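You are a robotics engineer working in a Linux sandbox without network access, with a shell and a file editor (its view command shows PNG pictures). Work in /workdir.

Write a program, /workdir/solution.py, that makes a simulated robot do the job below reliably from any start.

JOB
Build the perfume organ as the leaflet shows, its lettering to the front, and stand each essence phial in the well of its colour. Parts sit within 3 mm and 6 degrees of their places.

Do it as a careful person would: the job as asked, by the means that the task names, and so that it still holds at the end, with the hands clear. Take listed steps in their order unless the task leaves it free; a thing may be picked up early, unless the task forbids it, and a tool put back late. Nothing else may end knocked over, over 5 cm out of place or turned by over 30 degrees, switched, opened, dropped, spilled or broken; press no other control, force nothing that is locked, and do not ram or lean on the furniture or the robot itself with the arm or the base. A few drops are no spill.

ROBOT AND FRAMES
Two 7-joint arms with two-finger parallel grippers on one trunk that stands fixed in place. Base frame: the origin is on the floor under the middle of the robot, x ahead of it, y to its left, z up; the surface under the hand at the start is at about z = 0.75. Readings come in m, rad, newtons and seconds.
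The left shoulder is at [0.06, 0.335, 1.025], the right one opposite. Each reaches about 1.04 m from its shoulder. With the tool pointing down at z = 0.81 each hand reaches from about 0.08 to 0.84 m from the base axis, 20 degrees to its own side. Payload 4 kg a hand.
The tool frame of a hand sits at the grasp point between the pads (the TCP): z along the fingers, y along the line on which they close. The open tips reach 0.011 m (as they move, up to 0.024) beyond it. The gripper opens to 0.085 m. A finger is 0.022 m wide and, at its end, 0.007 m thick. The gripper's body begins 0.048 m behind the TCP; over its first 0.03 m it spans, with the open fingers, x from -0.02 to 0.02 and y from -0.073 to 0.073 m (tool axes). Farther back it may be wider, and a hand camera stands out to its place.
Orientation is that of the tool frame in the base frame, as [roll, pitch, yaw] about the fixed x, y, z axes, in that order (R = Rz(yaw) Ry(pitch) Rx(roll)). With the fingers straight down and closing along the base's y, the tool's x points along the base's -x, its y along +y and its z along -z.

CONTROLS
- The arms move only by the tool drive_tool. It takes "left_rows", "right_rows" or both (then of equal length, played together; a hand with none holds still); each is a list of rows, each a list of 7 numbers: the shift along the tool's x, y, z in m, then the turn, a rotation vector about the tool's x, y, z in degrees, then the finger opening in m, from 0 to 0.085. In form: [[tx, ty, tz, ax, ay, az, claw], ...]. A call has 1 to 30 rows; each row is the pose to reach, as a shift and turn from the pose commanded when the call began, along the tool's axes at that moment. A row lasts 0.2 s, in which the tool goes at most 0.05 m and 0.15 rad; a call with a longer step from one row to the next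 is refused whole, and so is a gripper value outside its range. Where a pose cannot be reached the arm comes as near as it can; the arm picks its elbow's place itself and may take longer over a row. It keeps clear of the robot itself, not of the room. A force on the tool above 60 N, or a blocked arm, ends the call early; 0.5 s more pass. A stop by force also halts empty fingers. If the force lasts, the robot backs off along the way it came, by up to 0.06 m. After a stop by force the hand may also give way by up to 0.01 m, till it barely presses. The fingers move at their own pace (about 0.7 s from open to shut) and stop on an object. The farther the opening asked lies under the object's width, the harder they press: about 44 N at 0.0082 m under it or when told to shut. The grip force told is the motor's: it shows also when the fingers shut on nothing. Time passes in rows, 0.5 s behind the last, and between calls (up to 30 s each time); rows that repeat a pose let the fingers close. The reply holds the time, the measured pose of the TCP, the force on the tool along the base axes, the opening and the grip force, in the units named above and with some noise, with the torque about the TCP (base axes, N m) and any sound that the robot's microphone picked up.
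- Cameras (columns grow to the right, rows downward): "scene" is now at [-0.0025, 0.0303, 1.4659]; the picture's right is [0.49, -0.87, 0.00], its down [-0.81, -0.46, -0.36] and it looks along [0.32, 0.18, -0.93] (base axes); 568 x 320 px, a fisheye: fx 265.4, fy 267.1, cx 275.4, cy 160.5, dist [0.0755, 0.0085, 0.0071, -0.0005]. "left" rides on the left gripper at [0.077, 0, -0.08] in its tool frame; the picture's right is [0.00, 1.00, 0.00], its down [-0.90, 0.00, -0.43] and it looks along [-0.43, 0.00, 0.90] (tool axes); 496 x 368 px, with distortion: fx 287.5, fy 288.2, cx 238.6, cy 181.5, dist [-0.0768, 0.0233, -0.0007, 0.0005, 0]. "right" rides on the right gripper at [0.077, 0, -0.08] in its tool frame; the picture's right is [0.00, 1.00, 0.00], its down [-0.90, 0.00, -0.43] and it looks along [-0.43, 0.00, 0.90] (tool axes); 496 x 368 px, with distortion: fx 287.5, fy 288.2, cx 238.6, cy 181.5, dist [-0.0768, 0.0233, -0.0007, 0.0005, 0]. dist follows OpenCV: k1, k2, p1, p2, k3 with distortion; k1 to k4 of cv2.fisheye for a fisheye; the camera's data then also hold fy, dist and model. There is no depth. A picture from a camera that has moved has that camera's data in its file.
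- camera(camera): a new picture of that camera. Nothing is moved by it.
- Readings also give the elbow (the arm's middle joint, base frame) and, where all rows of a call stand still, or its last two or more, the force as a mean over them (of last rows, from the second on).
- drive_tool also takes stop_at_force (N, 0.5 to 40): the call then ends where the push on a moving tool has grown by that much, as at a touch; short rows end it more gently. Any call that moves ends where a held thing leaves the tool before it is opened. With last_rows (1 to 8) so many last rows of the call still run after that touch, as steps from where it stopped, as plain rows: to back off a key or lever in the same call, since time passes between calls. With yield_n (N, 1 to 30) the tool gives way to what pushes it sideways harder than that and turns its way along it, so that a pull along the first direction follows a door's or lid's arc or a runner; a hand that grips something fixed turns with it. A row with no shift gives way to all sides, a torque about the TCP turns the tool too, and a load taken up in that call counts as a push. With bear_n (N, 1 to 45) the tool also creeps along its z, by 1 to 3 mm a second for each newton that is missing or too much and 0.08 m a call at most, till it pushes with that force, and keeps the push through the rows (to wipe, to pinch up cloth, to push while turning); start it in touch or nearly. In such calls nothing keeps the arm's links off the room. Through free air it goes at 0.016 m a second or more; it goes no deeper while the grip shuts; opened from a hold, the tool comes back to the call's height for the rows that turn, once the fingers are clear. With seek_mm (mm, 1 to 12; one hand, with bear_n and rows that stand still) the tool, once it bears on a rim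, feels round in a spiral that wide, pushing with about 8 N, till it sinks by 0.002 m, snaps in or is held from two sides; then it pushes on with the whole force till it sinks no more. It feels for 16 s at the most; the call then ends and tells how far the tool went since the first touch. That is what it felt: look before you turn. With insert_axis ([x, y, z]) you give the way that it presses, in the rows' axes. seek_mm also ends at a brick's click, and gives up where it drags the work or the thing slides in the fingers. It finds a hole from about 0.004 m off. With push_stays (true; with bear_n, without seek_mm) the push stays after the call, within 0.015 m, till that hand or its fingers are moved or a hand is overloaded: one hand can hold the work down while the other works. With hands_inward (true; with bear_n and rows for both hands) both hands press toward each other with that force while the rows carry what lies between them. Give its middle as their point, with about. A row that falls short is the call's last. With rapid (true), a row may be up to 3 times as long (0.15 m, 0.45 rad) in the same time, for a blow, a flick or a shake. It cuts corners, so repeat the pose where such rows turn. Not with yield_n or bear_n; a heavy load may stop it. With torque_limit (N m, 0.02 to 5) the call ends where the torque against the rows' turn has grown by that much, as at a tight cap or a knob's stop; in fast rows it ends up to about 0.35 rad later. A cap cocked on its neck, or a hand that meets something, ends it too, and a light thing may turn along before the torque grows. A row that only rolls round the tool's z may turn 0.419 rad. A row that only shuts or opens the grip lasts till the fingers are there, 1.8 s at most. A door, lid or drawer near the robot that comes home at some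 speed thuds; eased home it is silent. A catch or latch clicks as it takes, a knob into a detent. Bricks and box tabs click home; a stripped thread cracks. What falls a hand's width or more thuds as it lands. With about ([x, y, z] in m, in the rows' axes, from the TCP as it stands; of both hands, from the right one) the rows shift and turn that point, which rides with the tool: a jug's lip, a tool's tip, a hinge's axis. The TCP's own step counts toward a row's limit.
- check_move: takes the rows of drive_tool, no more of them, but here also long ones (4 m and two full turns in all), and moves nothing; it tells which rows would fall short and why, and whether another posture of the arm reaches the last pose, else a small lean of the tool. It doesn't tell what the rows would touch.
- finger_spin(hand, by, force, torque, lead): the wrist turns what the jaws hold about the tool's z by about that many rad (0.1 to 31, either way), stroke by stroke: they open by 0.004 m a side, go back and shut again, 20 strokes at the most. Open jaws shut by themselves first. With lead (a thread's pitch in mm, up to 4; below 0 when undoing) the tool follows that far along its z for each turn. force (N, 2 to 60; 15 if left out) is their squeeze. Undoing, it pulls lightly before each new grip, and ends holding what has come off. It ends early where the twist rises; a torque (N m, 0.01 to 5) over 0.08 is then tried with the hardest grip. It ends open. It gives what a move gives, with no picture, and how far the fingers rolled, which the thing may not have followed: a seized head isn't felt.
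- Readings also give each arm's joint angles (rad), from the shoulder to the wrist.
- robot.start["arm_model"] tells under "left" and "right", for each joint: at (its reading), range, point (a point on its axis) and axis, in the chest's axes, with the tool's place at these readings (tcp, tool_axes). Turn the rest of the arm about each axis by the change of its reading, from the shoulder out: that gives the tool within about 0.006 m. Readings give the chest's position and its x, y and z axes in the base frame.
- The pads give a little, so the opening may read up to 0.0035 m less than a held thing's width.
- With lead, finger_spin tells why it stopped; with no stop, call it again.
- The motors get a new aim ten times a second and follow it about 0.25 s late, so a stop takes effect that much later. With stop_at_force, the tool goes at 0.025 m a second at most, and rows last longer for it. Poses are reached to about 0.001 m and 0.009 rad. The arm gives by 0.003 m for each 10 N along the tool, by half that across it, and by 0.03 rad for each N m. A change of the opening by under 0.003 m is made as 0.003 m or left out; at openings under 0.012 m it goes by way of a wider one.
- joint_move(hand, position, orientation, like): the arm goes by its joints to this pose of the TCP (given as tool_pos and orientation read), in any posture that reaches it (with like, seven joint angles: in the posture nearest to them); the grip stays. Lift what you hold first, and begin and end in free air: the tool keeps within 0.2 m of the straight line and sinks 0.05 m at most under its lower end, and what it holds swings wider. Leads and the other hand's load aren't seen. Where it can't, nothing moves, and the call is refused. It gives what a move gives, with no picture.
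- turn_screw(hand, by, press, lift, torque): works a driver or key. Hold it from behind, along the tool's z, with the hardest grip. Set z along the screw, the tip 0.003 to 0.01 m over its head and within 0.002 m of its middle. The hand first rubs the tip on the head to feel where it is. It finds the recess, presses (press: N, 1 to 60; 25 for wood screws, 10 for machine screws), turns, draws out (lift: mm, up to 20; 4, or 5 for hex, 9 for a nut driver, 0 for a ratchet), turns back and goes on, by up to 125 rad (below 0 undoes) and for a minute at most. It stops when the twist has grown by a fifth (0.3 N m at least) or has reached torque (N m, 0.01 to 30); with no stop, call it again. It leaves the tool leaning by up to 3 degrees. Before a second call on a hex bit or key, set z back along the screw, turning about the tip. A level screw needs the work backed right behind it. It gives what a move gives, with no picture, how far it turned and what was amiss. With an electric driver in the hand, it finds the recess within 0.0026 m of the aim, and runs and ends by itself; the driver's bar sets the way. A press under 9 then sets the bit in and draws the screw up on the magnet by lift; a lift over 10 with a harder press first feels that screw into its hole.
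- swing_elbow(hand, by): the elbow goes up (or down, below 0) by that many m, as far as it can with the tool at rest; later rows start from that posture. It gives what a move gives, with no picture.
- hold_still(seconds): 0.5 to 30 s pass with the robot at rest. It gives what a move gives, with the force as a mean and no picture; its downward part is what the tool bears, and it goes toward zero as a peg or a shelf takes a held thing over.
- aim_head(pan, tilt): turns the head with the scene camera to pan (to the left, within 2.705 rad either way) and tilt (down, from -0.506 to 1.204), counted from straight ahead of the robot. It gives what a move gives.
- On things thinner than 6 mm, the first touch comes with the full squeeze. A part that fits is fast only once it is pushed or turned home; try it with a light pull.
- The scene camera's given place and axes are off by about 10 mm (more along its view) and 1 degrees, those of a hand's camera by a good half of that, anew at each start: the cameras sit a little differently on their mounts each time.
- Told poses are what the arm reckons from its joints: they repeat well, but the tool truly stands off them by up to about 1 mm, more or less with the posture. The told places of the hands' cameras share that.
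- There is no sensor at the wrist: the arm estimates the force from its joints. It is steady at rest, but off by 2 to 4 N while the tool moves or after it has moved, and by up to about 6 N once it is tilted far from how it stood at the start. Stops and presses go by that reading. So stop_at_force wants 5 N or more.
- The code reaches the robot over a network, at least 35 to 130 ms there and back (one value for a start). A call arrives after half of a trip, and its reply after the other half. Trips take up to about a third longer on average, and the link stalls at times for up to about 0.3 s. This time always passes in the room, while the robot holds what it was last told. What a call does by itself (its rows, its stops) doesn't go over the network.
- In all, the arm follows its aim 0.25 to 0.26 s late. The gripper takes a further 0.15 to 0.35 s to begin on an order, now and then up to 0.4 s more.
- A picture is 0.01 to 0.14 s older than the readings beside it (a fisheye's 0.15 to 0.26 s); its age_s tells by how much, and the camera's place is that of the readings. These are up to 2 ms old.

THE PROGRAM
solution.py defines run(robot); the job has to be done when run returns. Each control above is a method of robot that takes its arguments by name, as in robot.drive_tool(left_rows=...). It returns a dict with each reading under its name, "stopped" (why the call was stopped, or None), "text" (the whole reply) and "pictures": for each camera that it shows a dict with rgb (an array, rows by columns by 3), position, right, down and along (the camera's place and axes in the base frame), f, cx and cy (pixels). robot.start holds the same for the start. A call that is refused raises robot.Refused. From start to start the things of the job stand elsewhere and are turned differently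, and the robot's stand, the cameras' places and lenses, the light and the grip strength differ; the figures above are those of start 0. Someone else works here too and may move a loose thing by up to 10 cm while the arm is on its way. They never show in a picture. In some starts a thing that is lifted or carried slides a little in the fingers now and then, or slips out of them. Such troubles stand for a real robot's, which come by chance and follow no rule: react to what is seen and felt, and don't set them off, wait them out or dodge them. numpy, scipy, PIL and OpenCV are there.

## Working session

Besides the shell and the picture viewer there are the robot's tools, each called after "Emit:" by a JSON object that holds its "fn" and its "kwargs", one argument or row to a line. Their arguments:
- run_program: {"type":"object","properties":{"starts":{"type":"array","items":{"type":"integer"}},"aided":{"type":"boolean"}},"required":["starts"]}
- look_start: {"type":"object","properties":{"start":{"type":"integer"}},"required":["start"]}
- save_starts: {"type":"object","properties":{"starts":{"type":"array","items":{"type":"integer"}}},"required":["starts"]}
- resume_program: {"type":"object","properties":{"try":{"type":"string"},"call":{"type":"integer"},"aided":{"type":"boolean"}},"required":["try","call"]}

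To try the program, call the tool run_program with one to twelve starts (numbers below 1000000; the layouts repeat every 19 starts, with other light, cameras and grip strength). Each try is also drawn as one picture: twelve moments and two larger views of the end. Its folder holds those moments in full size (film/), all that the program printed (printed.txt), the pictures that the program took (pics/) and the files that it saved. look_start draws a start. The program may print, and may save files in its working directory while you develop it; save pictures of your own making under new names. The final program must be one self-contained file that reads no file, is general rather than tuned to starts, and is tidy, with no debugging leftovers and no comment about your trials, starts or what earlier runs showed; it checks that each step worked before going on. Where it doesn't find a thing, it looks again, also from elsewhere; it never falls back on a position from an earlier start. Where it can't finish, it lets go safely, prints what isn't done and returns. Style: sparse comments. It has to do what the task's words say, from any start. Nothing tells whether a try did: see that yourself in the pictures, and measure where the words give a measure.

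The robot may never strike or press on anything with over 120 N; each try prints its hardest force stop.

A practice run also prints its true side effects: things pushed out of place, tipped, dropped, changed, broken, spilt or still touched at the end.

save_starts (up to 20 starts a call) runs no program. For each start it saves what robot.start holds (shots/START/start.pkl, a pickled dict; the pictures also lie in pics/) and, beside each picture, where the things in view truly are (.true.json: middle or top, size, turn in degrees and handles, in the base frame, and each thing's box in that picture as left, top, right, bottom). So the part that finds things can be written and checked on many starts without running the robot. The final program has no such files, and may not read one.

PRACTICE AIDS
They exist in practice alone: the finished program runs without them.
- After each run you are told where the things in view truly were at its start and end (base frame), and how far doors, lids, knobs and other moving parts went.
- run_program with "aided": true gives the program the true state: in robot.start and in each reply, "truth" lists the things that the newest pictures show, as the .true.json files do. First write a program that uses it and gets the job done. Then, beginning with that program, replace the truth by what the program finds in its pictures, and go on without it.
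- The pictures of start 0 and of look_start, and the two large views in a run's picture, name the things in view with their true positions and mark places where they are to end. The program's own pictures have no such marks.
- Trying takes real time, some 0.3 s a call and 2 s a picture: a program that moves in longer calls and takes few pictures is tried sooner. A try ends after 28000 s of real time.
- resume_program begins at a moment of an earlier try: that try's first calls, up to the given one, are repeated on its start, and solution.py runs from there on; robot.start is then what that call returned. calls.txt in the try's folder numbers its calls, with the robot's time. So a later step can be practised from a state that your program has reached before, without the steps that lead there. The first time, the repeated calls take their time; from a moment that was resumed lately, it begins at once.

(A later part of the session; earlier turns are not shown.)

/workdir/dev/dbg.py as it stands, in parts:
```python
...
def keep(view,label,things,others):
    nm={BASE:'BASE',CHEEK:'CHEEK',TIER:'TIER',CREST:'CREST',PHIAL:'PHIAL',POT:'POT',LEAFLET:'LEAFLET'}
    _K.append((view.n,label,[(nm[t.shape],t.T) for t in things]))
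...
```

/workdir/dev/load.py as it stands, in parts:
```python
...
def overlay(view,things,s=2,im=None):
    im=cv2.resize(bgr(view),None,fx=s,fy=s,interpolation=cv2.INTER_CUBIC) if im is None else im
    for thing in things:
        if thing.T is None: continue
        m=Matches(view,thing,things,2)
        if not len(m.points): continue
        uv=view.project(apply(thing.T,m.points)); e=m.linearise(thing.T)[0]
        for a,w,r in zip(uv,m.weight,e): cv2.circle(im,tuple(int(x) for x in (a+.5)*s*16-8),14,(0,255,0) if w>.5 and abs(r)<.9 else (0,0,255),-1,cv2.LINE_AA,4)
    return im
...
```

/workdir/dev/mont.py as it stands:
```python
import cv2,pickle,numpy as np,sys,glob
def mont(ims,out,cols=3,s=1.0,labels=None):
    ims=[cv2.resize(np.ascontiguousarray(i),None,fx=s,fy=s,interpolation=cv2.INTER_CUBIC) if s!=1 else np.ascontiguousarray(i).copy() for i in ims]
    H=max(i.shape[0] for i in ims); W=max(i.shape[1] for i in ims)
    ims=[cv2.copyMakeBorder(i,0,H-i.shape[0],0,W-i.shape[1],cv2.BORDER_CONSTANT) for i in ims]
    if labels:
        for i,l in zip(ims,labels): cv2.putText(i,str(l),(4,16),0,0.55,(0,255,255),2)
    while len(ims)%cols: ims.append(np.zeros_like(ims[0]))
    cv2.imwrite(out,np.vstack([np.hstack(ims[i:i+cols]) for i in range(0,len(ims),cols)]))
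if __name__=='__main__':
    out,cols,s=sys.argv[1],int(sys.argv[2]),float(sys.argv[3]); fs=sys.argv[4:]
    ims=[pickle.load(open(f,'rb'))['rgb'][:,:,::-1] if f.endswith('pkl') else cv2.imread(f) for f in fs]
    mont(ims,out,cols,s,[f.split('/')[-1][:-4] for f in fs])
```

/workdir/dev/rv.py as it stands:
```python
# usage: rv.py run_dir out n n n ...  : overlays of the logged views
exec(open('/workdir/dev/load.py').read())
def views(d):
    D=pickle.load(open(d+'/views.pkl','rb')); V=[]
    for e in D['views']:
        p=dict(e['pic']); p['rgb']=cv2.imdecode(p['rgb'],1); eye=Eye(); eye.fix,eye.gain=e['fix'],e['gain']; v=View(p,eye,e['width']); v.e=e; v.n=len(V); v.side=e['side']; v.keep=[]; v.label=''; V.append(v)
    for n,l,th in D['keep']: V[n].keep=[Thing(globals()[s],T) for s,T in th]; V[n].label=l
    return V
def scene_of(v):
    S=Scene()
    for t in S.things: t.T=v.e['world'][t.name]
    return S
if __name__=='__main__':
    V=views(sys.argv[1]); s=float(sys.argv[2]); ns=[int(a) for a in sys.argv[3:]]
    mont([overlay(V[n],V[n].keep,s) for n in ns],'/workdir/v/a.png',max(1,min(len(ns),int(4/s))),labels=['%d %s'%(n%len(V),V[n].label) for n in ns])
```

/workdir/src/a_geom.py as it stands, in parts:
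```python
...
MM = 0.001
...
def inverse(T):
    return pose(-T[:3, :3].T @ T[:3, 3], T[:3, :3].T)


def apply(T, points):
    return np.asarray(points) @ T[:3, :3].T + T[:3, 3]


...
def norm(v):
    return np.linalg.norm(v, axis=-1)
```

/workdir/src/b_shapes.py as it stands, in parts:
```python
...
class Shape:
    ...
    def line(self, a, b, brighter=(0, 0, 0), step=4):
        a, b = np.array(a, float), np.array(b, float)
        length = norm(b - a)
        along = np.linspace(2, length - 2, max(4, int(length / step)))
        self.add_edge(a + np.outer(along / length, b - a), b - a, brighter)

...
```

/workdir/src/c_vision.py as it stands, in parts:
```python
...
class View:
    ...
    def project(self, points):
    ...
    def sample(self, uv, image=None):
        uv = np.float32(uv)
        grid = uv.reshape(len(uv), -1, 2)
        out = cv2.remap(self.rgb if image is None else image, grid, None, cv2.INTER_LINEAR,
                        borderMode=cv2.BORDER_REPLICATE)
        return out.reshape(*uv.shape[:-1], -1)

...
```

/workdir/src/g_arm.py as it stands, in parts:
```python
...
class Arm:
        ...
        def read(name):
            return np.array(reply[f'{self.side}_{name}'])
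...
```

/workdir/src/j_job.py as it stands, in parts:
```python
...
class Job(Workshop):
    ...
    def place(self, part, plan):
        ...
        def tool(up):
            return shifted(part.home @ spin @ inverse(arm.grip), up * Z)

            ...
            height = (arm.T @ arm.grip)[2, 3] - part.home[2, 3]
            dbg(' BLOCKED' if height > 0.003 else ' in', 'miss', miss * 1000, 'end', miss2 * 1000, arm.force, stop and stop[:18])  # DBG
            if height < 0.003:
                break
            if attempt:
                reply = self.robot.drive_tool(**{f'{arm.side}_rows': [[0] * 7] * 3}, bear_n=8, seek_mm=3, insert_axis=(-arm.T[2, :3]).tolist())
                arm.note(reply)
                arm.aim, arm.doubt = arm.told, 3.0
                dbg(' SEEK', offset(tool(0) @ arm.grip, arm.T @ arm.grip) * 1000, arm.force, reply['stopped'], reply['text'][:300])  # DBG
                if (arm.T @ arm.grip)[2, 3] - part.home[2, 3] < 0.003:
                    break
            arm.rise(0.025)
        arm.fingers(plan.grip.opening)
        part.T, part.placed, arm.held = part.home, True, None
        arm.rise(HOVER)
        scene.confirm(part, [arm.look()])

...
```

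Emit:
{"fn": "run_program", "kwargs": {
  "starts": [30,19]
}}

```text
start 30: the program ran to its end; ended at 988 s after 557 calls; force stops 0; side effects: none; picture: runs/012_start30/film.png
truly, at the start (base frame, m): organ base middle [0.408, 0.011, 0.77], turned 175.0 degrees; stepped cheek middle [0.526, -0.318, 0.845], turned -180.0 degrees; stepped cheek middle [0.578, -0.318, 0.845], turned -180.0 degrees; green tier middle [0.429, 0.29, 0.767], turned -90.0 degrees; brown essence phial middle [0.399, -0.389, 0.788], turned 4.0 degrees; black essence phial middle [0.335, -0.313, 0.788], turned -164.0 degrees; teal essence phial middle [0.469, -0.254, 0.788], turned -43.0 degrees; grey essence phial middle [0.411, -0.195, 0.788], turned -108.0 degrees; pink tier middle [0.505, 0.29, 0.767], turned -90.0 degrees; red essence phial middle [0.353, -0.195, 0.788], turned -160.0 degrees; purple essence phial middle [0.466, -0.383, 0.788], turned 88.0 degrees; pink essence phial middle [0.411, -0.254, 0.788], turned -95.0 degrees; blue essence phial middle [0.353, -0.372, 0.788], turned -121.0 degrees; cream tier middle [0.353, 0.29, 0.767], turned -90.0 degrees; yellow essence phial middle [0.463, -0.332, 0.788], turned -162.0 degrees; green essence phial middle [0.411, -0.313, 0.788], turned -82.0 degrees
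truly, at the end (base frame, m): organ base middle [0.409, 0.012, 0.77], turned 175.0 degrees; stepped cheek middle [0.519, -0.018, 0.859], turned 175.0 degrees; stepped cheek middle [0.296, 0.002, 0.859], turned 175.0 degrees; green tier middle [0.412, 0.048, 0.801], turned 175.0 degrees; brown essence phial middle [0.487, 0.042, 0.826], turned 30.0 degrees; black essence phial middle [0.437, 0.047, 0.826], turned -135.0 degrees; teal essence phial middle [0.386, 0.051, 0.826], turned -14.0 degrees; grey essence phial middle [0.337, 0.055, 0.826], turned -57.0 degrees; pink tier middle [0.407, 0.001, 0.833], turned 175.0 degrees; red essence phial middle [0.483, -0.004, 0.858], turned -106.0 degrees; purple essence phial middle [0.433, 0.0, 0.858], turned 172.0 degrees; pink essence phial middle [0.382, 0.003, 0.858], turned -80.0 degrees; blue essence phial middle [0.333, 0.008, 0.858], turned -33.0 degrees; cream tier middle [0.404, -0.046, 0.865], turned 175.0 degrees; yellow essence phial middle [0.48, -0.052, 0.89], turned -138.0 degrees; green essence phial middle [0.429, -0.048, 0.89], turned -84.0 degrees
calls 557 sim 988.3 pics 138 real 563

start 19: the program ran to its end; ended at 298 s after 155 calls; force stops 0; side effects: none; picture: runs/012_start19/film.png
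truly, at the start (base frame, m): organ base middle [0.388, 0.1, 0.77], turned -90.0 degrees; stepped cheek middle [0.476, -0.218, 0.845], turned -180.0 degrees; stepped cheek middle [0.528, -0.218, 0.845], turned -180.0 degrees; green tier middle [0.379, 0.39, 0.767], turned -90.0 degrees; brown essence phial middle [0.361, -0.272, 0.788], turned -69.0 degrees; black essence phial middle [0.303, -0.213, 0.788], turned -134.0 degrees; teal essence phial middle [0.419, -0.154, 0.788], turned -43.0 degrees; grey essence phial middle [0.361, -0.095, 0.788], turned -108.0 degrees; pink tier middle [0.455, 0.39, 0.767], turned -90.0 degrees; red essence phial middle [0.303, -0.095, 0.788], turned -160.0 degrees; purple essence phial middle [0.419, -0.272, 0.788], turned -17.0 degrees; pink essence phial middle [0.361, -0.154, 0.788], turned -95.0 degrees; blue essence phial middle [0.313, -0.26, 0.788], turned 116.0 degrees; cream tier middle [0.239, 0.363, 0.764], turned -91.0 degrees; yellow essence phial middle [0.419, -0.213, 0.788], turned -30.0 degrees; green essence phial middle [0.361, -0.213, 0.788], turned -82.0 degrees
truly, at the end (base frame, m): organ base middle [0.388, 0.1, 0.77], turned -90.0 degrees; stepped cheek middle [0.408, 0.212, 0.859], turned -90.0 degrees; stepped cheek middle [0.409, -0.012, 0.859], turned -90.0 degrees; green tier middle [0.352, 0.1, 0.801], turned -90.0 degrees; brown essence phial middle [0.361, -0.272, 0.788], turned -69.0 degrees; black essence phial middle [0.303, -0.213, 0.788], turned -134.0 degrees; teal essence phial middle [0.419, -0.154, 0.788], turned -43.0 degrees; grey essence phial middle [0.361, -0.095, 0.788], turned -108.0 degrees; pink tier middle [0.4, 0.1, 0.833], turned -90.0 degrees; red essence phial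 middle [0.303, -0.095, 0.788], turned -160.0 degrees; purple essence phial middle [0.419, -0.272, 0.788], turned -17.0 degrees; pink essence phial middle [0.361, -0.154, 0.788], turned -95.0 degrees; blue essence phial middle [0.313, -0.26, 0.788], turned 116.0 degrees; cream tier middle [0.239, 0.363, 0.764], turned -91.0 degrees; yellow essence phial middle [0.419, -0.213, 0.788], turned -30.0 degrees; green essence phial middle [0.361, -0.213, 0.788], turned -82.0 degrees
no way to the cream tier
no way to the cream tier
no way to the cream tier
no way to the cream tier
Not done: the cream tier is not in its place
calls 155 sim 297.8 pics 48 real 144
```

```bash
cd /workdir; grep -v '^  confirm' runs/012_start30/log.txt | cut -c1-190; grep '^  confirm' runs/012_start30/log.txt | cut -c1-150 | sed -n '12,62p'
```

```text
cal left 11 [-4.7  2.7 -0.1  7.8  5.9 -0.5] [408.4  12.2 758.1] 175.0929883723416
cal right 12 [ -3.1   0.2 -11.1   0.9  -5.   -8. ] [408.4  12.2 759.2] 174.99166495039603
left cheek right 1.8 call 65
 grip 10.0 [-1.3 -0.5  1. ]
 hand 31 0.85 0.82 91 [ 0.1  0.7 -1.   0.9  0.2 -0.2]
 seat 1.00 23 [-0.1  0.   0.  -0.  -0.  -2.2]
 in miss [-0.3 -0.3  0.6 -2.8 -2.6  1.6] end [-0.1 -0.6  2.5 -5.8 -2.6  2.6] [-0.2  0.  -1. ] stopped in row 16 
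right cheek right 1.5 call 85
 grip 10.0 [-0.8  0.4 -0.5]
 hand 36 0.83 0.82 92 [  0.4  -0.6  -1.6  -1.9 -10.    3.4]
 seat 0.85 13 [-0.1  0.   0.2 -0.4 -0.3  0.6]
 BLOCKED miss [-0.1 -0.9  1.1 -6.5 -0.1 -6.7] end [-0.  -0.7  9.2 -9.5 -0.1 -7.7] [-1.7 -0.5  1.3] stopped in row 7 (
 hand 37 0.78 0.75 91 [-0.  -0.1 -0.7 -0.3  8.8  0.3]
 seat 1.00 25 [ 0.  -0.1 -0.1  0.2  0.1 -0.2]
 BLOCKED miss [-0.3  0.  -0.4  2.9  3.3 -0.5] end [-0.3  0.2  3.   1.   1.3 -1.9] [-0.5  1.2  0.6] stopped in row 11 
 SEEK [ 0.2  2.3  1.5 13.8 17.1 18.6] [ 3.4 -0.1  9.3] None time_s: 239.4
left_tool_pos: [0.4207, 0.5591, 1.1208]
left_orientation: [-3.142, 0.002, -0.002]
left_contact_force: [-2.0, -0.1, -0.7]
left_mean force: [-1.9, -0.24, -0.79]
left_moment: [0.04, -0.23, 0.19]
left_width: 0.0852
left_gripper_force: 0.0
left_joint angles: [-1.194, 0.431, -1.025, 1.272, 0
green tier left 1.6 call 111
 grip 44.0 [ 1.1  0.6 -0.2]
 hand 42 0.99 0.97 120 [ 0.  -0.7 -0.2  0.1  1.  -1.3]
 seat 1.00 50 [ 0.2  0.1  0.3  0.6  0.2 -0.7]
 in miss [-0.5  0.4  0.3 -0.4  6.9 -2.7] end [-0.   0.1 -1.   0.7  3.9 -2.7] [-1.1  1.4  2. ] stopped in row 19 
pink tier left 4.0 call 132
 grip 44.0 [ 0.   2.1 -0.7]
 hand 47 1.00 1.00 130 [ 0.2 -0.2  0.1  0.3 -0.6 -0.5]
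 seat 1.00 59 [ 0.1 -0.4  0.3  0.7  0.1 -0.5]
 in miss [ 0.1 -0.2  0.4  1.   1.2  3.2] end [-0.5  0.5 -1.3  2.2  4.2  3.2] [-1.4  3.   4.2] None
cream tier left 1.5 call 152
 grip 44.0 [-2.2  1.5  3. ]
 hand 52 0.96 0.92 120 [ 0.   0.8 -0.5 -0.6 -0.   0.6]
 seat 1.00 44 [ 0.  -0.7  0.   0.2  0.  -0.4]
 in miss [-0.7 -0.  -0.4 -3.8  8.   0.7] end [-0.4  0.3 -1.1 -3.8  4.   1.6] [-0.5  0.7  1.8] stopped in row 19 
crest left 1.7 call 172
 grip 12.0 [-0.1  1.2  1.1]
 hand 57 0.66 0.63 57 [ 1.6  0.  -1.7  1.  18.2 -2.3]
 seat 1.00 51 [-1.   0.8  0.1  0.1 -0.1  5.3]
 in miss [ 0.5  0.7  0.6 -0.7 -1.4 -3. ] end [-0.1  0.6  1.8  2.5 -6.4  2.9] [0.2 1.6 0.6] stopped in row 19 
yellow phial right 1.5 call 194
 grip 19.6 [-0.4  0.8 -0.4]
 hand 62 0.87 0.64 47 [  1.4  -0.1  -0.    0.2 -61.9  -0.1]
 seat 0.97 200 [ 1.5 -1.5 -0.5 -0.8 -0.5 -4.4]
 BLOCKED miss [ 0.1  0.6 -0.1  7.5 -3.9  8.5] end [ 0.   1.  11.2  7.5  1.1  8.5] [ 0.4 -0.3  1.2] stopped in row 8 (
 hand 63 0.89 0.75 47 [ 0.5  0.1 -0.5 -0.1 -8.8 -0. ]
 seat 0.97 194 [-0.1  0.3 -0.2 -0.7 -0.   0.2]
 BLOCKED miss [-0.8  0.1  0.1  2.   4.1  6.3] end [-0.4  0.6 11.5  2.   4.1  6.3] [ 0.3 -1.6  0.2] stopped in row 9 (
 SEEK [ 1.8  2.1  0.1  0.  -0.9  8.5] [0.  0.5 0.6] stopped in row 3 (right hand): it sank and bears again, or is held from two sides; the commanded pose is now the measured one time_s: 420.
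left_tool_pos: [0.4208, 0.5589, 1.1219]
left_orientation: [-3.14, 0.0, -0.002]
left_contact_force: [-1.4, -0.2, 0.1]
left_mean force: [-0.95, -0.61, -0.1]
left_moment: [0.25, -0.19, -0.04]
left_width: 0.024
left_gripper_force: 0.1
left_joint angles: [-0.986, 0.33, -0.625, 1.279, 0.194,
green phial right 1.7 call 224
 grip 19.6 [ 0.1 -0.1  2.4]
 hand 68 0.78 0.59 48 [-0.  -0.  -0.1 -0.3  0.9 -0. ]
 seat 0.97 184 [ 0.5  0.4  0.  -0.3  0.3  2.7]
 in miss [ 0.3 -0.1 -0.8 -1.9 -1.   0.9] end [ 0.   0.3 -0.7  1.1  2.  -0.1] [-1.1 -0.5  5.5] None
white phial right 1.6 call 244
 grip 20.0 [ 0.7 -0.1  0.4]
 hand 73 0.81 0.50 47 [  0.9  -0.2   0.   -1.  -57.6  -0.2]
 seat 0.94 148 [ 0.2  0.2  0.2 -0.1 -0.1  0.4]
 BLOCKED miss [-0.6 -0.1  0.5  7.9 -0.4  5. ] end [-0.3  0.3 11.7  5.9 -0.4  5.1] [ 0.1 -1.5  2.1] stopped in row 7 (
 hand 74 0.77 0.45 47 [  0.6  -0.1  -0.5  -1.2 -10.   -0. ]
 seat 0.91 140 [ 0.1 -0.2  0.2 -0.2 -0.3  0.6]
 BLOCKED miss [ 0.  -0.3  0.  -4.2  1.9 -2.7] end [-0.2 -0.1 11.9 -5.2  0.9 -2.6] [-0.6 -1.8  0.5] stopped in row 7 (
 SEEK [  4.2  -1.2   0.8   6.9 -14.1  -4.3] [-0.9 -1.   1.3] stopped in row 3 (right hand): it sank and bears again, or is held from two sides; the commanded pose is now the measured one tim
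left_tool_pos: [0.4208, 0.5589, 1.1219]
left_orientation: [-3.14, 0.0, -0.002]
left_contact_force: [-1.3, 1.4, 0.6]
left_mean force: [-0.75, 1.19, 0.97]
left_moment: [0.0, -0.34, 0.02]
left_width: 0.024
left_gripper_force: 0.0
left_joint angles: [-0.986, 0.33, -0.623, 1.279, 0.192, 1.5
orange phial right 1.7 call 269
 grip 19.6 [-0.4 -1.1  2.4]
 hand 79 0.89 0.80 48 [ 0.5 -0.7 -0.2 -0.4 -4.5 -0. ]
 seat 0.92 86 [-0.6  0.4  0.2 -0.3 -0.  -0. ]
 in miss [ 0.1 -0.4 -0.2 -7.1 -0.2 -2.1] end [ 0.4 -0.2 -1.2 -7.1 -2.2 -3.1] [ 0.7 -0.1  1.8] stopped in row 19 
red phial right 1.2 call 289
 grip 19.6 [ 0.1 -1.1 -0.3]
 hand 84 0.96 0.86 46 [  1.   -0.2  -0.   -0.2 -56.3   0.1]
 seat 1.00 201 [ 1.6 -0.4 -0.4 -1.  -0.4 -1. ]
 BLOCKED miss [-1.1 -0.5  0.7 -3.7  5.5  2. ] end [-1.1  0.  11.3 -1.7  4.5  1.9] [ 0.4 -1.7  0.8] stopped in row 9 (
 hand 85 0.95 0.89 46 [ 0.3  0.  -0.  -0.1 -6.5  0. ]
 seat 1.00 195 [ 0.3  0.1 -0.  -1.  -0.2 -0.1]
 BLOCKED miss [ 0.5 -0.1 -0.8 -2.9 -1.2  2.1] end [-0.1  0.1 11.4 -2.9 -1.2  2.1] [ 0.8 -0.6  0.4] stopped in row 7 (
 SEEK [  3.4   1.    0.1 -15.9 -10.2   2.9] [ 1.4 -0.7  0.4] stopped in row 3 (right hand): it sank and bears again, or is held from two sides; the commanded pose is now the measured one tim
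left_tool_pos: [0.4208, 0.5589, 1.1219]
left_orientation: [-3.14, 0.0, -0.002]
left_contact_force: [-1.2, 0.6, 2.0]
left_mean force: [-0.68, 0.66, 1.43]
left_moment: [0.1, -0.09, -0.04]
left_width: 0.024
left_gripper_force: 0.0
left_joint angles: [-0.984, 0.33, -0.621, 1.279, 0.192, 1.
purple phial right 1.4 call 317
 grip 20.0 [-0.2  0.1  0.4]
 hand 90 0.84 0.67 47 [  0.8  -0.3   0.1  -0.3 -58.9  -0.1]
 seat 0.98 193 [ 0.3  0.7 -0.  -0.6  0.5  3. ]
 BLOCKED miss [-0.4  0.   0.5 -0.6 -4.6  0.7] end [-0.3 -0.  11.  -0.6 -4.6  0.7] [ 0.9 -1.6 -0.2] stopped in row 9 (
 hand 91 0.88 0.71 46 [ 0.6 -0.  -0.7 -0.4 -9.  -0. ]
 seat 0.97 185 [-0.2 -0.1  0.2 -0.5  0.3  0.6]
 BLOCKED miss [-0.5  0.   0.1  2.3 -1.   2. ] end [ 0.4 -0.3 11.4  0.1 -1.   1.2] [-1.4 -0.3  0.7] stopped in row 8 (
 SEEK [  4.1   1.   -0.   -9.9 -10.   -0.1] [ 0.2 -1.5  0.4] stopped in row 3 (right hand): it sank and bears again, or is held from two sides; the commanded pose is now the measured one tim
left_tool_pos: [0.4208, 0.559, 1.1219]
left_orientation: [-3.14, 0.0, -0.002]
left_contact_force: [-0.9, 0.6, 1.2]
left_mean force: [-0.11, 0.33, 0.89]
left_moment: [0.13, -0.18, 0.04]
left_width: 0.024
left_gripper_force: 0.1
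left_joint angles: [-0.984, 0.33, -0.621, 1.279, 0.192, 1.5
pink phial right 1.4 call 346
 grip 20.0 [-1.5 -1.1  0.8]
 hand 96 0.84 0.61 45 [  1.1  -0.2  -0.1  -0.6 -63.4   0.1]
 seat 0.94 150 [ 0.2 -0.5 -0.2 -0.4 -0.4 -6.3]
 BLOCKED miss [ 1.1  0.3 -0.1  3.2 -5.3 -1.1] end [ 1.   0.2 11.6  4.2 -7.3 -1.2] [ 0.5 -1.2  1.5] stopped in row 9 (
 hand 97 0.83 0.79 46 [ 0.5  0.1 -0.2 -0.9 -9.4  0. ]
 seat 0.97 143 [-0.  -0.2  0.1 -0.5  0.2 -0.2]
 BLOCKED miss [-0.5 -0.1  0.3  2.1  2.   8. ] end [ 0.  -0.1 11.6  2.1  2.   8. ] [-0.3 -1.1  0. ] stopped in row 7 (
 SEEK [-0.3 -0.5 10.9 16.  -2.1 -2.1] [ 2.2 -5.1  8.8] None time_s: 650.6
left_tool_pos: [0.4208, 0.5588, 1.122]
left_orientation: [-3.14, 0.0, -0.002]
left_contact_force: [0.3, -0.1, 0.1]
left_mean force: [0.16, -0.4, 0.54]
left_moment: [0.14, 0.1, 0.09]
left_width: 0.024
left_gripper_force: 0.0
left_joint angles: [-0.983, 0.33, -0.62, 1.279, 0.19, 1.59, 0.
 hand 98 0.82 0.63 47 [-0.4 -0.  -0.7 -1.1 38.4  0. ]
 seat 0.96 160 [-1.   1.2 -0.  -0.6  0.   4.6]
 BLOCKED miss [-0.2 -0.3 -1.   5.3 -0.9  2.8] end [-0.5 -0.2 12.3  5.3 -0.9 -5.2] [-0.7  0.1  1.7] stopped in row 7 (
 SEEK [ 1.1  1.4 11.6 12.3  6.1 -5.6] [-0.9  2.7  6.6] None time_s: 674.5
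left_tool_pos: [0.4208, 0.5589, 1.1219]
left_orientation: [-3.14, 0.0, -0.002]
left_contact_force: [0.4, -0.8, 0.6]
left_mean force: [0.0, -0.78, 0.39]
left_moment: [0.2, 0.06, 0.11]
left_width: 0.024
left_gripper_force: 0.1
left_joint angles: [-0.983, 0.33, -0.62, 1.279, 0.19, 1.59, 0
 hand 99 0.72 0.64 48 [-0.5 -0.  -0.5 -1.2 35.   0. ]
 seat 0.93 147 [ 0.2  0.1  0.1 -0.6  0.1 -1.7]
 BLOCKED miss [-0.1 -0.3 -1.1 -2.5 -2.3  1.6] end [-0.   0.2 12.6 -2.5 -2.3  1.6] [0.5 0.  0.2] stopped in row 6 (
 SEEK [  1.5  -0.   11.3   0.5   8.7 -13.4] [ 0.5 -0.4  5.8] None time_s: 695.5
left_tool_pos: [0.4208, 0.5589, 1.1219]
left_orientation: [-3.14, 0.0, -0.002]
left_contact_force: [-0.6, -1.7, -0.1]
left_mean force: [-0.08, -1.05, 0.27]
left_moment: [0.5, -0.13, 0.06]
left_width: 0.024
left_gripper_force: 0.1
left_joint angles: [-0.983, 0.33, -0.618, 1.279, 0.19, 1
blue phial right 1.4 call 388
 grip 20.0 [ 0.3 -0.7  1.7]
 hand 104 0.93 0.79 46 [  1.3  -0.6  -0.6  -0.7 -61.5   0.3]
 seat 1.00 91 [ 0.4  0.1 -0.1  0.1  0.4  0.7]
 BLOCKED miss [-0.1  0.1  0.6 -2.   1.5 -0. ] end [ 0.7  0.4 11.4 -2.  -0.5 -1. ] [-0.3 -0.7  0.4] stopped in row 8 (
 hand 105 0.86 0.69 46 [ 0.5  0.  -0.4 -0.4 -8.2  0. ]
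 seat 0.96 85 [ 0.2  0.3  0.1 -0.2  0.2  0.7]
 BLOCKED miss [-0.6  0.1  0.   0.6  0.6 -0.8] end [-0.6 -0.  11.5  0.6  0.6 -0.8] [-0.5 -0.4  1.4] stopped in row 7 (
 SEEK [ 1.1  0.1 10.7  7.6  2.7  2.7] [ 2.5 -2.9  9.1] None time_s: 747.1
left_tool_pos: [0.4208, 0.5589, 1.1219]
left_orientation: [-3.14, 0.0, -0.002]
left_contact_force: [-0.7, -0.3, 0.6]
left_mean force: [-0.88, -0.06, 0.47]
left_moment: [0.22, -0.09, 0.06]
left_width: 0.024
left_gripper_force: 0.1
left_joint angles: [-0.981, 0.33, -0.618, 1.279, 0.19, 1
 hand 106 0.88 0.70 46 [-0.5 -0.1 -0.4 -0.4 34.7 -0.2]
 seat 0.99 78 [-0.4 -0.1  0.2 -0.3  0.1 -0.6]
 BLOCKED miss [ 0.3 -0.7  0.8  1.3  2.6 -3.7] end [ 0.9 -0.  11.4 -0.7  2.6 -3.6] [-0.2 -1.1  1.8] stopped in row 9 (
 SEEK [ 3.9 -0.6  0.1  4.3 -8.4 -1.8] [ 1.4 -0.9 -0.4] stopped in row 3 (right hand): it sank and bears again, or is held from two sides; the commanded pose is now the measured one time_s: 7
left_tool_pos: [0.4209, 0.5588, 1.1219]
left_orientation: [-3.14, 0.0, -0.002]
left_contact_force: [0.7, -0.6, -0.4]
left_mean force: [0.37, -0.57, 0.36]
left_moment: [0.36, 0.05, -0.07]
left_width: 0.024
left_gripper_force: 0.0
left_joint angles: [-0.981, 0.33, -0.618, 1.279, 0.19, 1.
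brown phial right 1.2 call 422
 grip 20.0 [ 0.9 -0.6 -0.7]
 hand 111 0.74 0.71 47 [ 0.1  0.  -0.4 -0.6  1.5 -0. ]
 seat 0.99 204 [ 1.5  1.3 -0.8 -0.9 -0.3 -6.1]
 in miss [ 1.3 -0.5  0.1 -0.2 -5.4  0.3] end [ 0.8  0.3 -0.4  1.8 -7.4  0.3] [-0.3 -2.2  3.2] None
black phial right 1.4 call 442
 grip 19.6 [ 0.8 -0.2 -0.3]
 hand 116 0.89 0.72 47 [-0.1  0.5 -0.4  0.3  7.4 -0. ]
 seat 0.97 189 [-0.  -0.1  0.3  0.   0.1  0. ]
 in miss [-0.1  0.3 -0.9 -4.   1.1 -2.3] end [-0.   0.1 -1.1  0.2  1.1 -2.3] [-0.7 -0.9  3.6] None
teal phial right 1.4 call 462
 grip 19.6 [0.3 0.3 0.6]
 hand 121 0.86 0.70 46 [  1.3  -0.1  -0.2  -0.8 -60.    0.1]
 seat 0.96 151 [ 0.1 -0.  -0.2 -0.5 -0.3  0.1]
 BLOCKED miss [-0.2 -0.1  0.8 -1.9  1.5  1.4] end [ 0.2  0.4 11.2 -1.9  1.5  1.4] [ 0.   0.3 -0.2] stopped in row 8 (
 hand 122 0.81 0.58 47 [ 0.4  0.  -0.2 -0.5 -8.3  0. ]
 seat 0.97 144 [ 0.  -0.   0.  -0.7 -0.   0.8]
 BLOCKED miss [-0.2 -0.1 -0.1  2.2  2.   0.4] end [-0.1  0.1 11.4  2.2 -0.  -1.6] [0.6 0.5 0.3] stopped in row 8 (
 SEEK [-0.  -1.2 10.5  6.2  4.   1.1] [ 1.8 -5.2  9. ] None time_s: 867.9
left_tool_pos: [0.4207, 0.5588, 1.122]
left_orientation: [-3.14, 0.0, -0.002]
left_contact_force: [-0.1, 0.4, -0.8]
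left_mean force: [-0.3, 0.72, -0.39]
left_moment: [-0.08, -0.06, -0.07]
left_width: 0.024
left_gripper_force: 0.1
left_joint angles: [-0.979, 0.328, -0.614, 1.279, 0.188,
 hand 123 0.81 0.57 48 [-0.7 -0.1 -0.6 -0.4 49.7 -0. ]
 seat 0.95 156 [-0.8  1.  -0.1 -0.5 -0.   4.8]
 BLOCKED miss [-0.7  0.1  0.6  0.9  0.2 -2. ] end [-0.3  0.3 11.9  0.9 -1.8 -2. ] [-0.8 -0.5  1.4] stopped in row 9 (
 SEEK [ -1.   -0.8  11.6   7.9   0.1 -17.1] [-0.6 -5.4  9.1] None time_s: 892.2
left_tool_pos: [0.4207, 0.5589, 1.122]
left_orientation: [-3.14, 0.0, -0.002]
left_contact_force: [-0.5, 1.2, -0.3]
left_mean force: [-0.35, 1.08, -0.13]
left_moment: [-0.01, -0.2, 0.18]
left_width: 0.024
left_gripper_force: 0.0
left_joint angles: [-0.979, 0.328, -0.613, 1.279, 0.188, 
 hand 124 0.81 0.56 48 [-0.5  0.   0.1 -0.5 18.6  0. ]
 seat 0.96 140 [ 0.2  0.1  0.3 -0.6 -0.1 -0.3]
 BLOCKED miss [ 0.2  0.5  0.2  1.5  0.3 -1.8] end [ 0.6  0.1 11.5  1.5  0.3 -1.8] [-0.6 -1.4  0.9] stopped in row 8 (
 SEEK [ 5.2 -1.2  0.2 20.5 -5.7 -0.7] [ 2.2 -0.8  1.6] stopped in row 3 (right hand): it sank and bears again, or is held from two sides; the commanded pose is now the measured one time_s: 9
left_tool_pos: [0.4209, 0.5589, 1.1219]
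left_orientation: [-3.14, 0.0, -0.002]
left_contact_force: [-1.0, 0.8, -0.9]
left_mean force: [-1.23, 0.84, -1.16]
left_moment: [0.01, -0.23, 0.18]
left_width: 0.024
left_gripper_force: 0.0
left_joint angles: [-0.979, 0.328, -0.613, 1.279, 0.188,
grey phial right 1.4 call 503
 grip 20.0 [ 1.  -0.7  0.1]
 hand 129 0.81 0.52 46 [  1.5   0.2  -0.3  -0.7 -62.5   0.2]
 seat 0.98 92 [-0.2 -0.9  0.1 -0.3 -0.1 -0.8]
 BLOCKED miss [-0.5 -1.1 -0.6 -2.7  2.5  3.4] end [-0.7 -0.9 11.1 -0.7  5.5  3.3] [-1.3 -0.5 -0.9] stopped in row 8 (
 hand 130 0.78 0.59 47 [ 0.7  0.1 -0.6 -0.6 -9.8  0. ]
 seat 1.00 82 [-0.2 -0.2  0.2 -0.4 -0.   0.3]
 BLOCKED miss [ 0.1  0.  -0.3  0.8 -4.   2.7] end [ 0.4 -0.2 11.4  0.8 -4.   2.7] [-1.  -1.9  0.1] stopped in row 8 (
 SEEK [ 3.7  1.4 -0.1 -4.1  0.   1.1] [-0.1 -1.6  0.3] stopped in row 3 (right hand): it sank and bears again, or is held from two sides; the commanded pose is now the measured one time_s: 9
left_tool_pos: [0.4208, 0.5589, 1.1219]
left_orientation: [-3.14, 0.0, -0.002]
left_contact_force: [-0.2, 0.4, -1.8]
left_mean force: [-0.15, 0.2, -1.53]
left_moment: [0.03, -0.3, 0.1]
left_width: 0.024
left_gripper_force: 0.0
left_joint angles: [-0.979, 0.328, -0.613, 1.279, 0.188, 1.
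strip pot right 2.2 call 529
 grip 24.0 [-0.4 -0.6  1.1]
 hand 135 0.86 0.64 20 [ 0.   0.1  0.2 -0.  -1.5 -0. ]
 seat 0.89 73 [ 2.3  2.7 -0.4 -0.4  2.5  8.7]
 BLOCKED miss [ 0.6 -0.7  0.4  4.7 -1.2  6.8] end [ 0.8 -0.2  5.9  4.7 -1.2  6.8] [-0.6 -2.8  1.7] stopped in row 9 (
 hand 136 0.92 0.75 20 [-0.1 -0.   0.2 -0.  -1.7  0. ]
 seat 0.88 54 [ 0.2  0.2 -0.1 -0.   0.6  1.8]
 BLOCKED miss [ 0.7 -0.3  0.3 -3.7  1.3  5. ] end [ 1.  -0.5  5.5 -3.7 -0.7  5. ] [ 0.8 -0.4  0. ] stopped in row 10 
 SEEK [ 1.5 -0.7 -1.2  1.5  3.3  4.9] [-0.4 -1.8  1. ] stopped in row 3 (right hand): it sank and bears again, or is held from two sides; the commanded pose is now the measured one time_s: 9
left_tool_pos: [0.4209, 0.5589, 1.1219]
left_orientation: [-3.14, 0.0, -0.002]
left_contact_force: [-0.2, 0.1, -1.4]
left_mean force: [-0.4, 0.25, -1.23]
left_moment: [0.1, -0.23, -0.07]
left_width: 0.024
left_gripper_force: 0.1
left_joint angles: [-0.977, 0.328, -0.611, 1.279, 0.188, 
  confirm green tier [43] 1.00 1.00 219 hue 0.3 [-0.2 -0.4 -1.4 -0.2 -1.7 -2.3]
  confirm pink tier [44] 1.00 1.00 219 hue 0.1 [-0.2 -0.1  0.3  2.4  0.2 -1.3]
  confirm pink tier [45] 1.00 1.00 190 hue 0.2 [-0.2  0.1  0.4  1.3  0.3  0.1]
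  confirm pink tier [46] 1.00 1.00 146 hue 0.1 [ 0.  -0.  -0.2  0.3  0.2  0.5]
  confirm pink tier [48] 1.00 1.00 214 hue 0.1 [ 0.6 -0.5 -1.3 -0.4 -2.7  2.8]
  confirm cream tier [49] 1.00 0.99 219 hue 0.1 [-0.3 -0.4  0.6  2.  -0.4 -1. ]
  confirm cream tier [50] 1.00 1.00 188 hue 0.2 [ 0.4  0.   0.   2.5 -0.9  0.5]
  confirm cream tier [51] 1.00 1.00 134 hue 0.3 [-0.2  0.  -0.1  1.2 -0.8  0.3]
  confirm cream tier [53] 1.00 1.00 216 hue 0.1 [ 0.3 -0.4 -1.5 -0.4 -1.9  0.8]
  confirm crest [54] 0.75 0.61 269 hue 6.0 [-0.5  0.5 -0.2  0.4 -2.5 -1.4]
  confirm crest [55] 0.80 0.50 213 hue 6.0 [-0.2  0.6  0.3 -0.3 -3.5  1.4]
  confirm crest [56] 0.75 0.45 139 hue 6.0 [-0.3  0.1  0.9  0.1  2.5  1.7]
  confirm crest [58] 0.80 0.56 257 hue 6.0 [  1.2  -0.7  -0.7 -16.4   1.3   4. ]
  confirm yellow phial [59] 0.90 0.90 84 hue 0.2 [-0.2 -0.2  0.1 -0.4  1.  -0.3]
  confirm yellow phial [60] 0.92 0.89 84 hue 0.5 [-0.1  0.   0.3 -0.6  1.4 -0.4]
  confirm yellow phial [61] 0.90 0.86 84 hue 1.1 [-0.  -0.2  0.  -1.5  0.6 -0.3]
  confirm yellow phial [64] 0.92 0.88 64 hue 2.2 [ 1.6  1.9 -0.3 -0.3 -0.1 -0. ]
  confirm green phial [65] 0.91 0.90 84 hue 0.3 [ 0.3 -0.1  0.1 -0.  -0.   0. ]
  confirm green phial [66] 0.88 0.83 84 hue 0.5 [-0.2 -0.   0.   0.5  0.5 -0.3]
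  confirm green phial [67] 0.90 0.84 84 hue 0.7 [-0.1 -0.   0.3  0.1 -0.1  0.1]
  confirm green phial [69] 0.92 0.87 64 hue 1.5 [ 0.4  0.6 -0.2  0.  -0.2  0. ]
  confirm white phial [70] 0.84 0.64 84 hue 0.0 [ 0.  -0.5  0.1 -1.2 -0.4  0.9]
  confirm white phial [71] 0.89 0.86 84 hue 0.0 [ 0.3  0.7  1.   0.9 -1.   0.3]
  confirm white phial [72] 0.84 0.75 84 hue 0.3 [-0.1  0.1  0.1 -0.4 -0.8  0.8]
  confirm white phial [75] 0.86 0.79 64 hue 0.0 [-1.   1.4 -0.3 -0.1  0.2 -0. ]
  confirm orange phial [76] 0.88 0.90 84 hue 0.2 [-0.2  0.  -0.   0.9  1.2 -0.2]
  confirm orange phial [77] 0.86 0.82 84 hue 0.6 [-0.5  0.2  0.2  1.1  1.6 -0.2]
  confirm orange phial [78] 0.85 0.79 84 hue 1.3 [-0.  -0.   0.   0.5  1.3 -0.2]
  confirm orange phial [80] 0.92 0.88 64 hue 2.5 [ 0.2  0.5 -0.2 -0.1 -0.2 -0. ]
  confirm red phial [81] 0.84 0.82 84 hue 0.7 [-0.1 -0.3 -0.2  0.3  0.5 -0.5]
  confirm red phial [82] 0.83 0.78 84 hue 0.6 [-0.2 -0.   0.3  1.1 -0.5 -0.1]
  confirm red phial [83] 0.91 0.89 84 hue 0.5 [ 0.3  0.3  0.3  1.4 -0.6 -0.2]
  confirm red phial [86] 0.92 0.89 64 hue 1.8 [ 1.   2.  -0.3 -0.1  0.3 -0. ]
  confirm purple phial [87] 0.93 0.89 84 hue 0.1 [ 0.1  0.5  0.1 -0.6  0.1  0.2]
  confirm purple phial [88] 0.86 0.79 84 hue 0.5 [ 0.   0.1  0.6 -0.1 -0.2  0.1]
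  confirm purple phial [89] 0.88 0.84 84 hue 0.9 [ 0.1 -0.1  0.1 -0.2  0.4  0.1]
  confirm purple phial [92] 0.89 0.85 64 hue 1.0 [ 1.1  0.1 -0.2 -0.2 -0.  -0. ]
  confirm pink phial [93] 0.90 0.90 84 hue 0.0 [-0.   0.   0.2  0.8  0.6 -0.2]
  confirm pink phial [94] 0.88 0.83 84 hue 0.3 [-0.  -0.1  0.4  0.   0.6 -0.3]
  confirm pink phial [95] 0.91 0.87 84 hue 0.3 [-0.   0.2  0.3 -0.6  0.9 -0.5]
  confirm pink phial [100] 0.91 0.87 64 hue 0.1 [ 0.3 -0.2 -0.1  0.   0.   0. ]
  confirm blue phial [101] 0.88 0.84 84 hue 0.0 [ 0.   0.1  0.1  1.   0.4 -0.7]
  confirm blue phial [102] 0.90 0.86 84 hue 0.5 [-0.4  0.4  0.2  1.6 -0.2 -0.4]
  confirm blue phial [103] 0.88 0.83 84 hue 0.7 [ 0.3 -0.1 -0.1  2.4  0.2 -0.9]
  confirm blue phial [107] 0.94 0.91 64 hue 0.9 [-0.6  0.2 -0.3 -0.1 -0.1  0. ]
  confirm brown phial [108] 0.90 0.88 84 hue 0.1 [-0.1  0.4  0.3  0.9  0.1 -0.3]
  confirm brown phial [109] 0.91 0.88 84 hue 0.1 [-0.1  0.   0.3  1.2 -0.6  0.3]
  confirm brown phial [110] 0.92 0.89 84 hue 0.2 [ 0.3  0.1  0.5  1.4  0.1 -0.4]
  confirm brown phial [112] 0.79 0.67 64 hue 0.4 [ 0.   0.4 -0.2 -0.1  0.5  0. ]
  confirm black phial [113] 0.80 0.78 84 hue 0.1 [ 0.  -0.2 -0.1  0.3 -0.2 -0. ]
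  confirm black phial [114] 0.84 0.78 84 hue 0.0 [ 0.1 -0.1 -0.1  0.7 -0.8  0.2]
```

View /workdir/runs/012_start30/film.png

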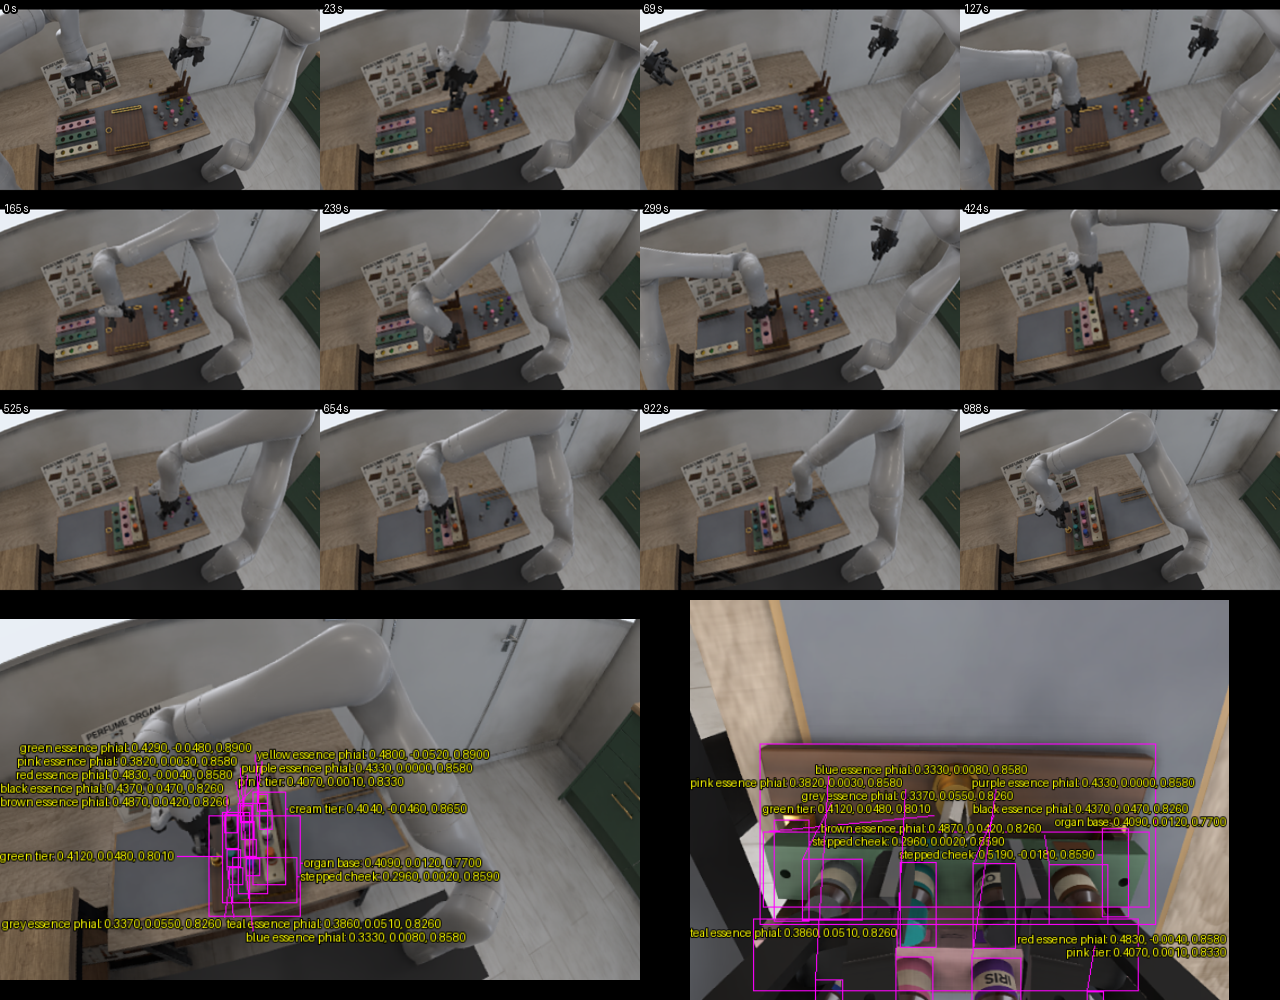

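```bash
cd /workdir; sed -i "s/, reply\['text'\]\[:300\])/)/" src/j_job.py; cat > dev/crop.py <<'E'
# crop.py run scale size n... : crops round the kept thing, plain and overlaid
exec(open('/workdir/dev/rv.py').read().split("if __name__")[0])
V=views(sys.argv[1]); s=float(sys.argv[2]); w=int(sys.argv[3]); A=[];B=[]
for n in map(int,sys.argv[4:]):
    v=V[n]; uv=v.project(v.keep[0].middle); c=tuple(float(x) for x in (uv+.5)*s)
    A.append(cv2.getRectSubPix(overlay(v,[],s),(int(w*s),)*2,c)); B.append(cv2.getRectSubPix(overlay(v,v.keep,s),(int(w*s),)*2,c))
mont(A+B,'/workdir/v/a.png',len(A))
E
python3 dev/crop.py runs/012_start30 3 150 62 68 96 135
```

```text
(no output)
```

View /workdir/v/a.png

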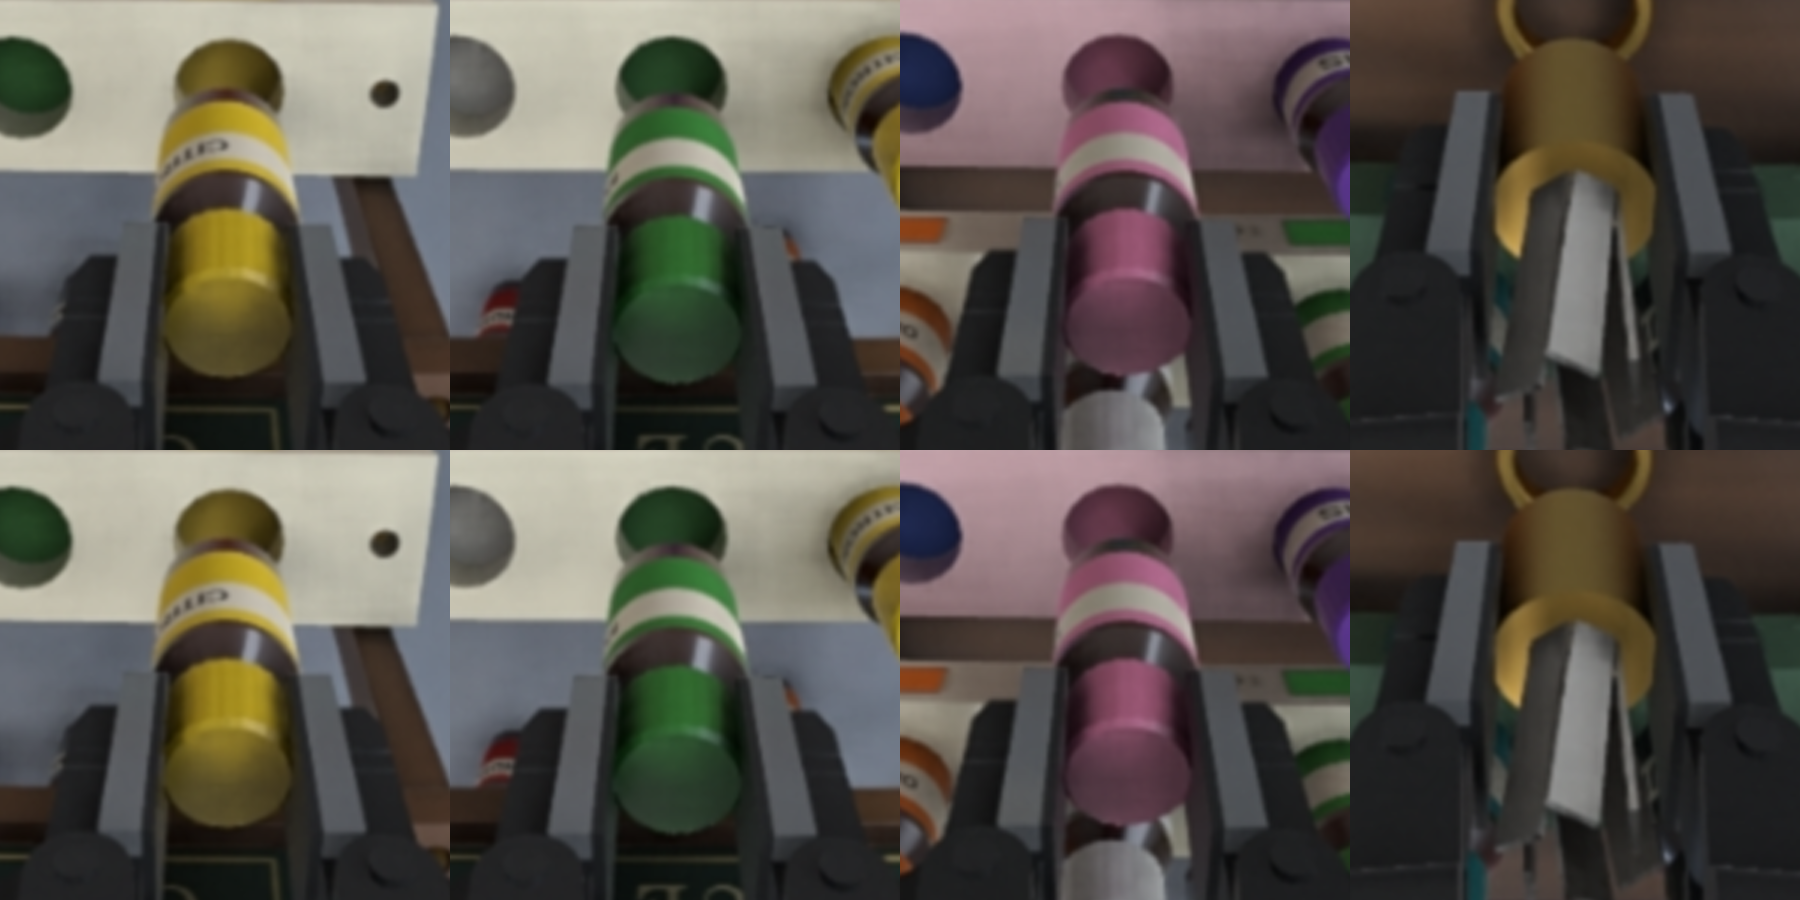

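```bash
cd /workdir; sed -i 's/m=Matches(view,thing,things,2)/m=Matches(view,thing,[t for t in things if t is not thing],2)/' dev/load.py; cat > dev/t_unwrap.py <<'E'
exec(open('/workdir/dev/rv.py').read().split("if __name__")[0])
V=views('runs/012_start30'); ims=[]
zs=np.arange(64,-6,-.1)
for v in V:
    if v.label.endswith('phial') and v.keep and len(ims)<12 and v.keep[0].T[2,3]<.765 and v.tool[2,3]<.84 and v.tool[2,3]>.83:
        T=v.keep[0].T; e=apply(inverse(T),v.T[:3,3]); a0=np.arctan2(e[1],e[0]); a=a0+np.radians(np.linspace(-75,75,120))
        r=np.where(zs>41,10,np.where(zs>36,12.5-(zs-36)*.5,12.5))
        P=np.stack([r[:,None]*np.cos(a),r[:,None]*np.sin(a),zs[:,None]+0*a],-1)*MM
        im=np.uint8(v.sample(v.project(apply(T,P)))[:,:,::-1]).copy()
        for z in range(0,61,5): cv2.line(im,(0,int((64-z)*10)),(12,int((64-z)*10)),(0,255,255)); cv2.putText(im,str(z),(13,int((64-z)*10)+4),0,.4,(0,255,255))
        ims.append(im)
        p=im[:,45:75].astype(float).mean(1); g=norm(np.gradient(p,axis=0)); g=cv2.GaussianBlur(g[:,None],(0,0),3)[:,0]
        pk=[i for i in range(1,len(g)-1) if g[i]>=g[i-1] and g[i]>g[i+1] and g[i]>1.0]; print(v.label,zs[pk].round(1))
mont(ims,'v/a.png',12)
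E
python3 dev/t_unwrap.py
```

```text
Traceback (most recent call last):
  File "/workdir/dev/t_unwrap.py", line 14, in <module>
    mont(ims,'v/a.png',12)
    ~~~~^^^^^^^^^^^^^^^^^^
  File "/workdir/dev/mont.py", line 4, in mont
    H=max(i.shape[0] for i in ims); W=max(i.shape[1] for i in ims)
ValueError: max() iterable argument is empty
```

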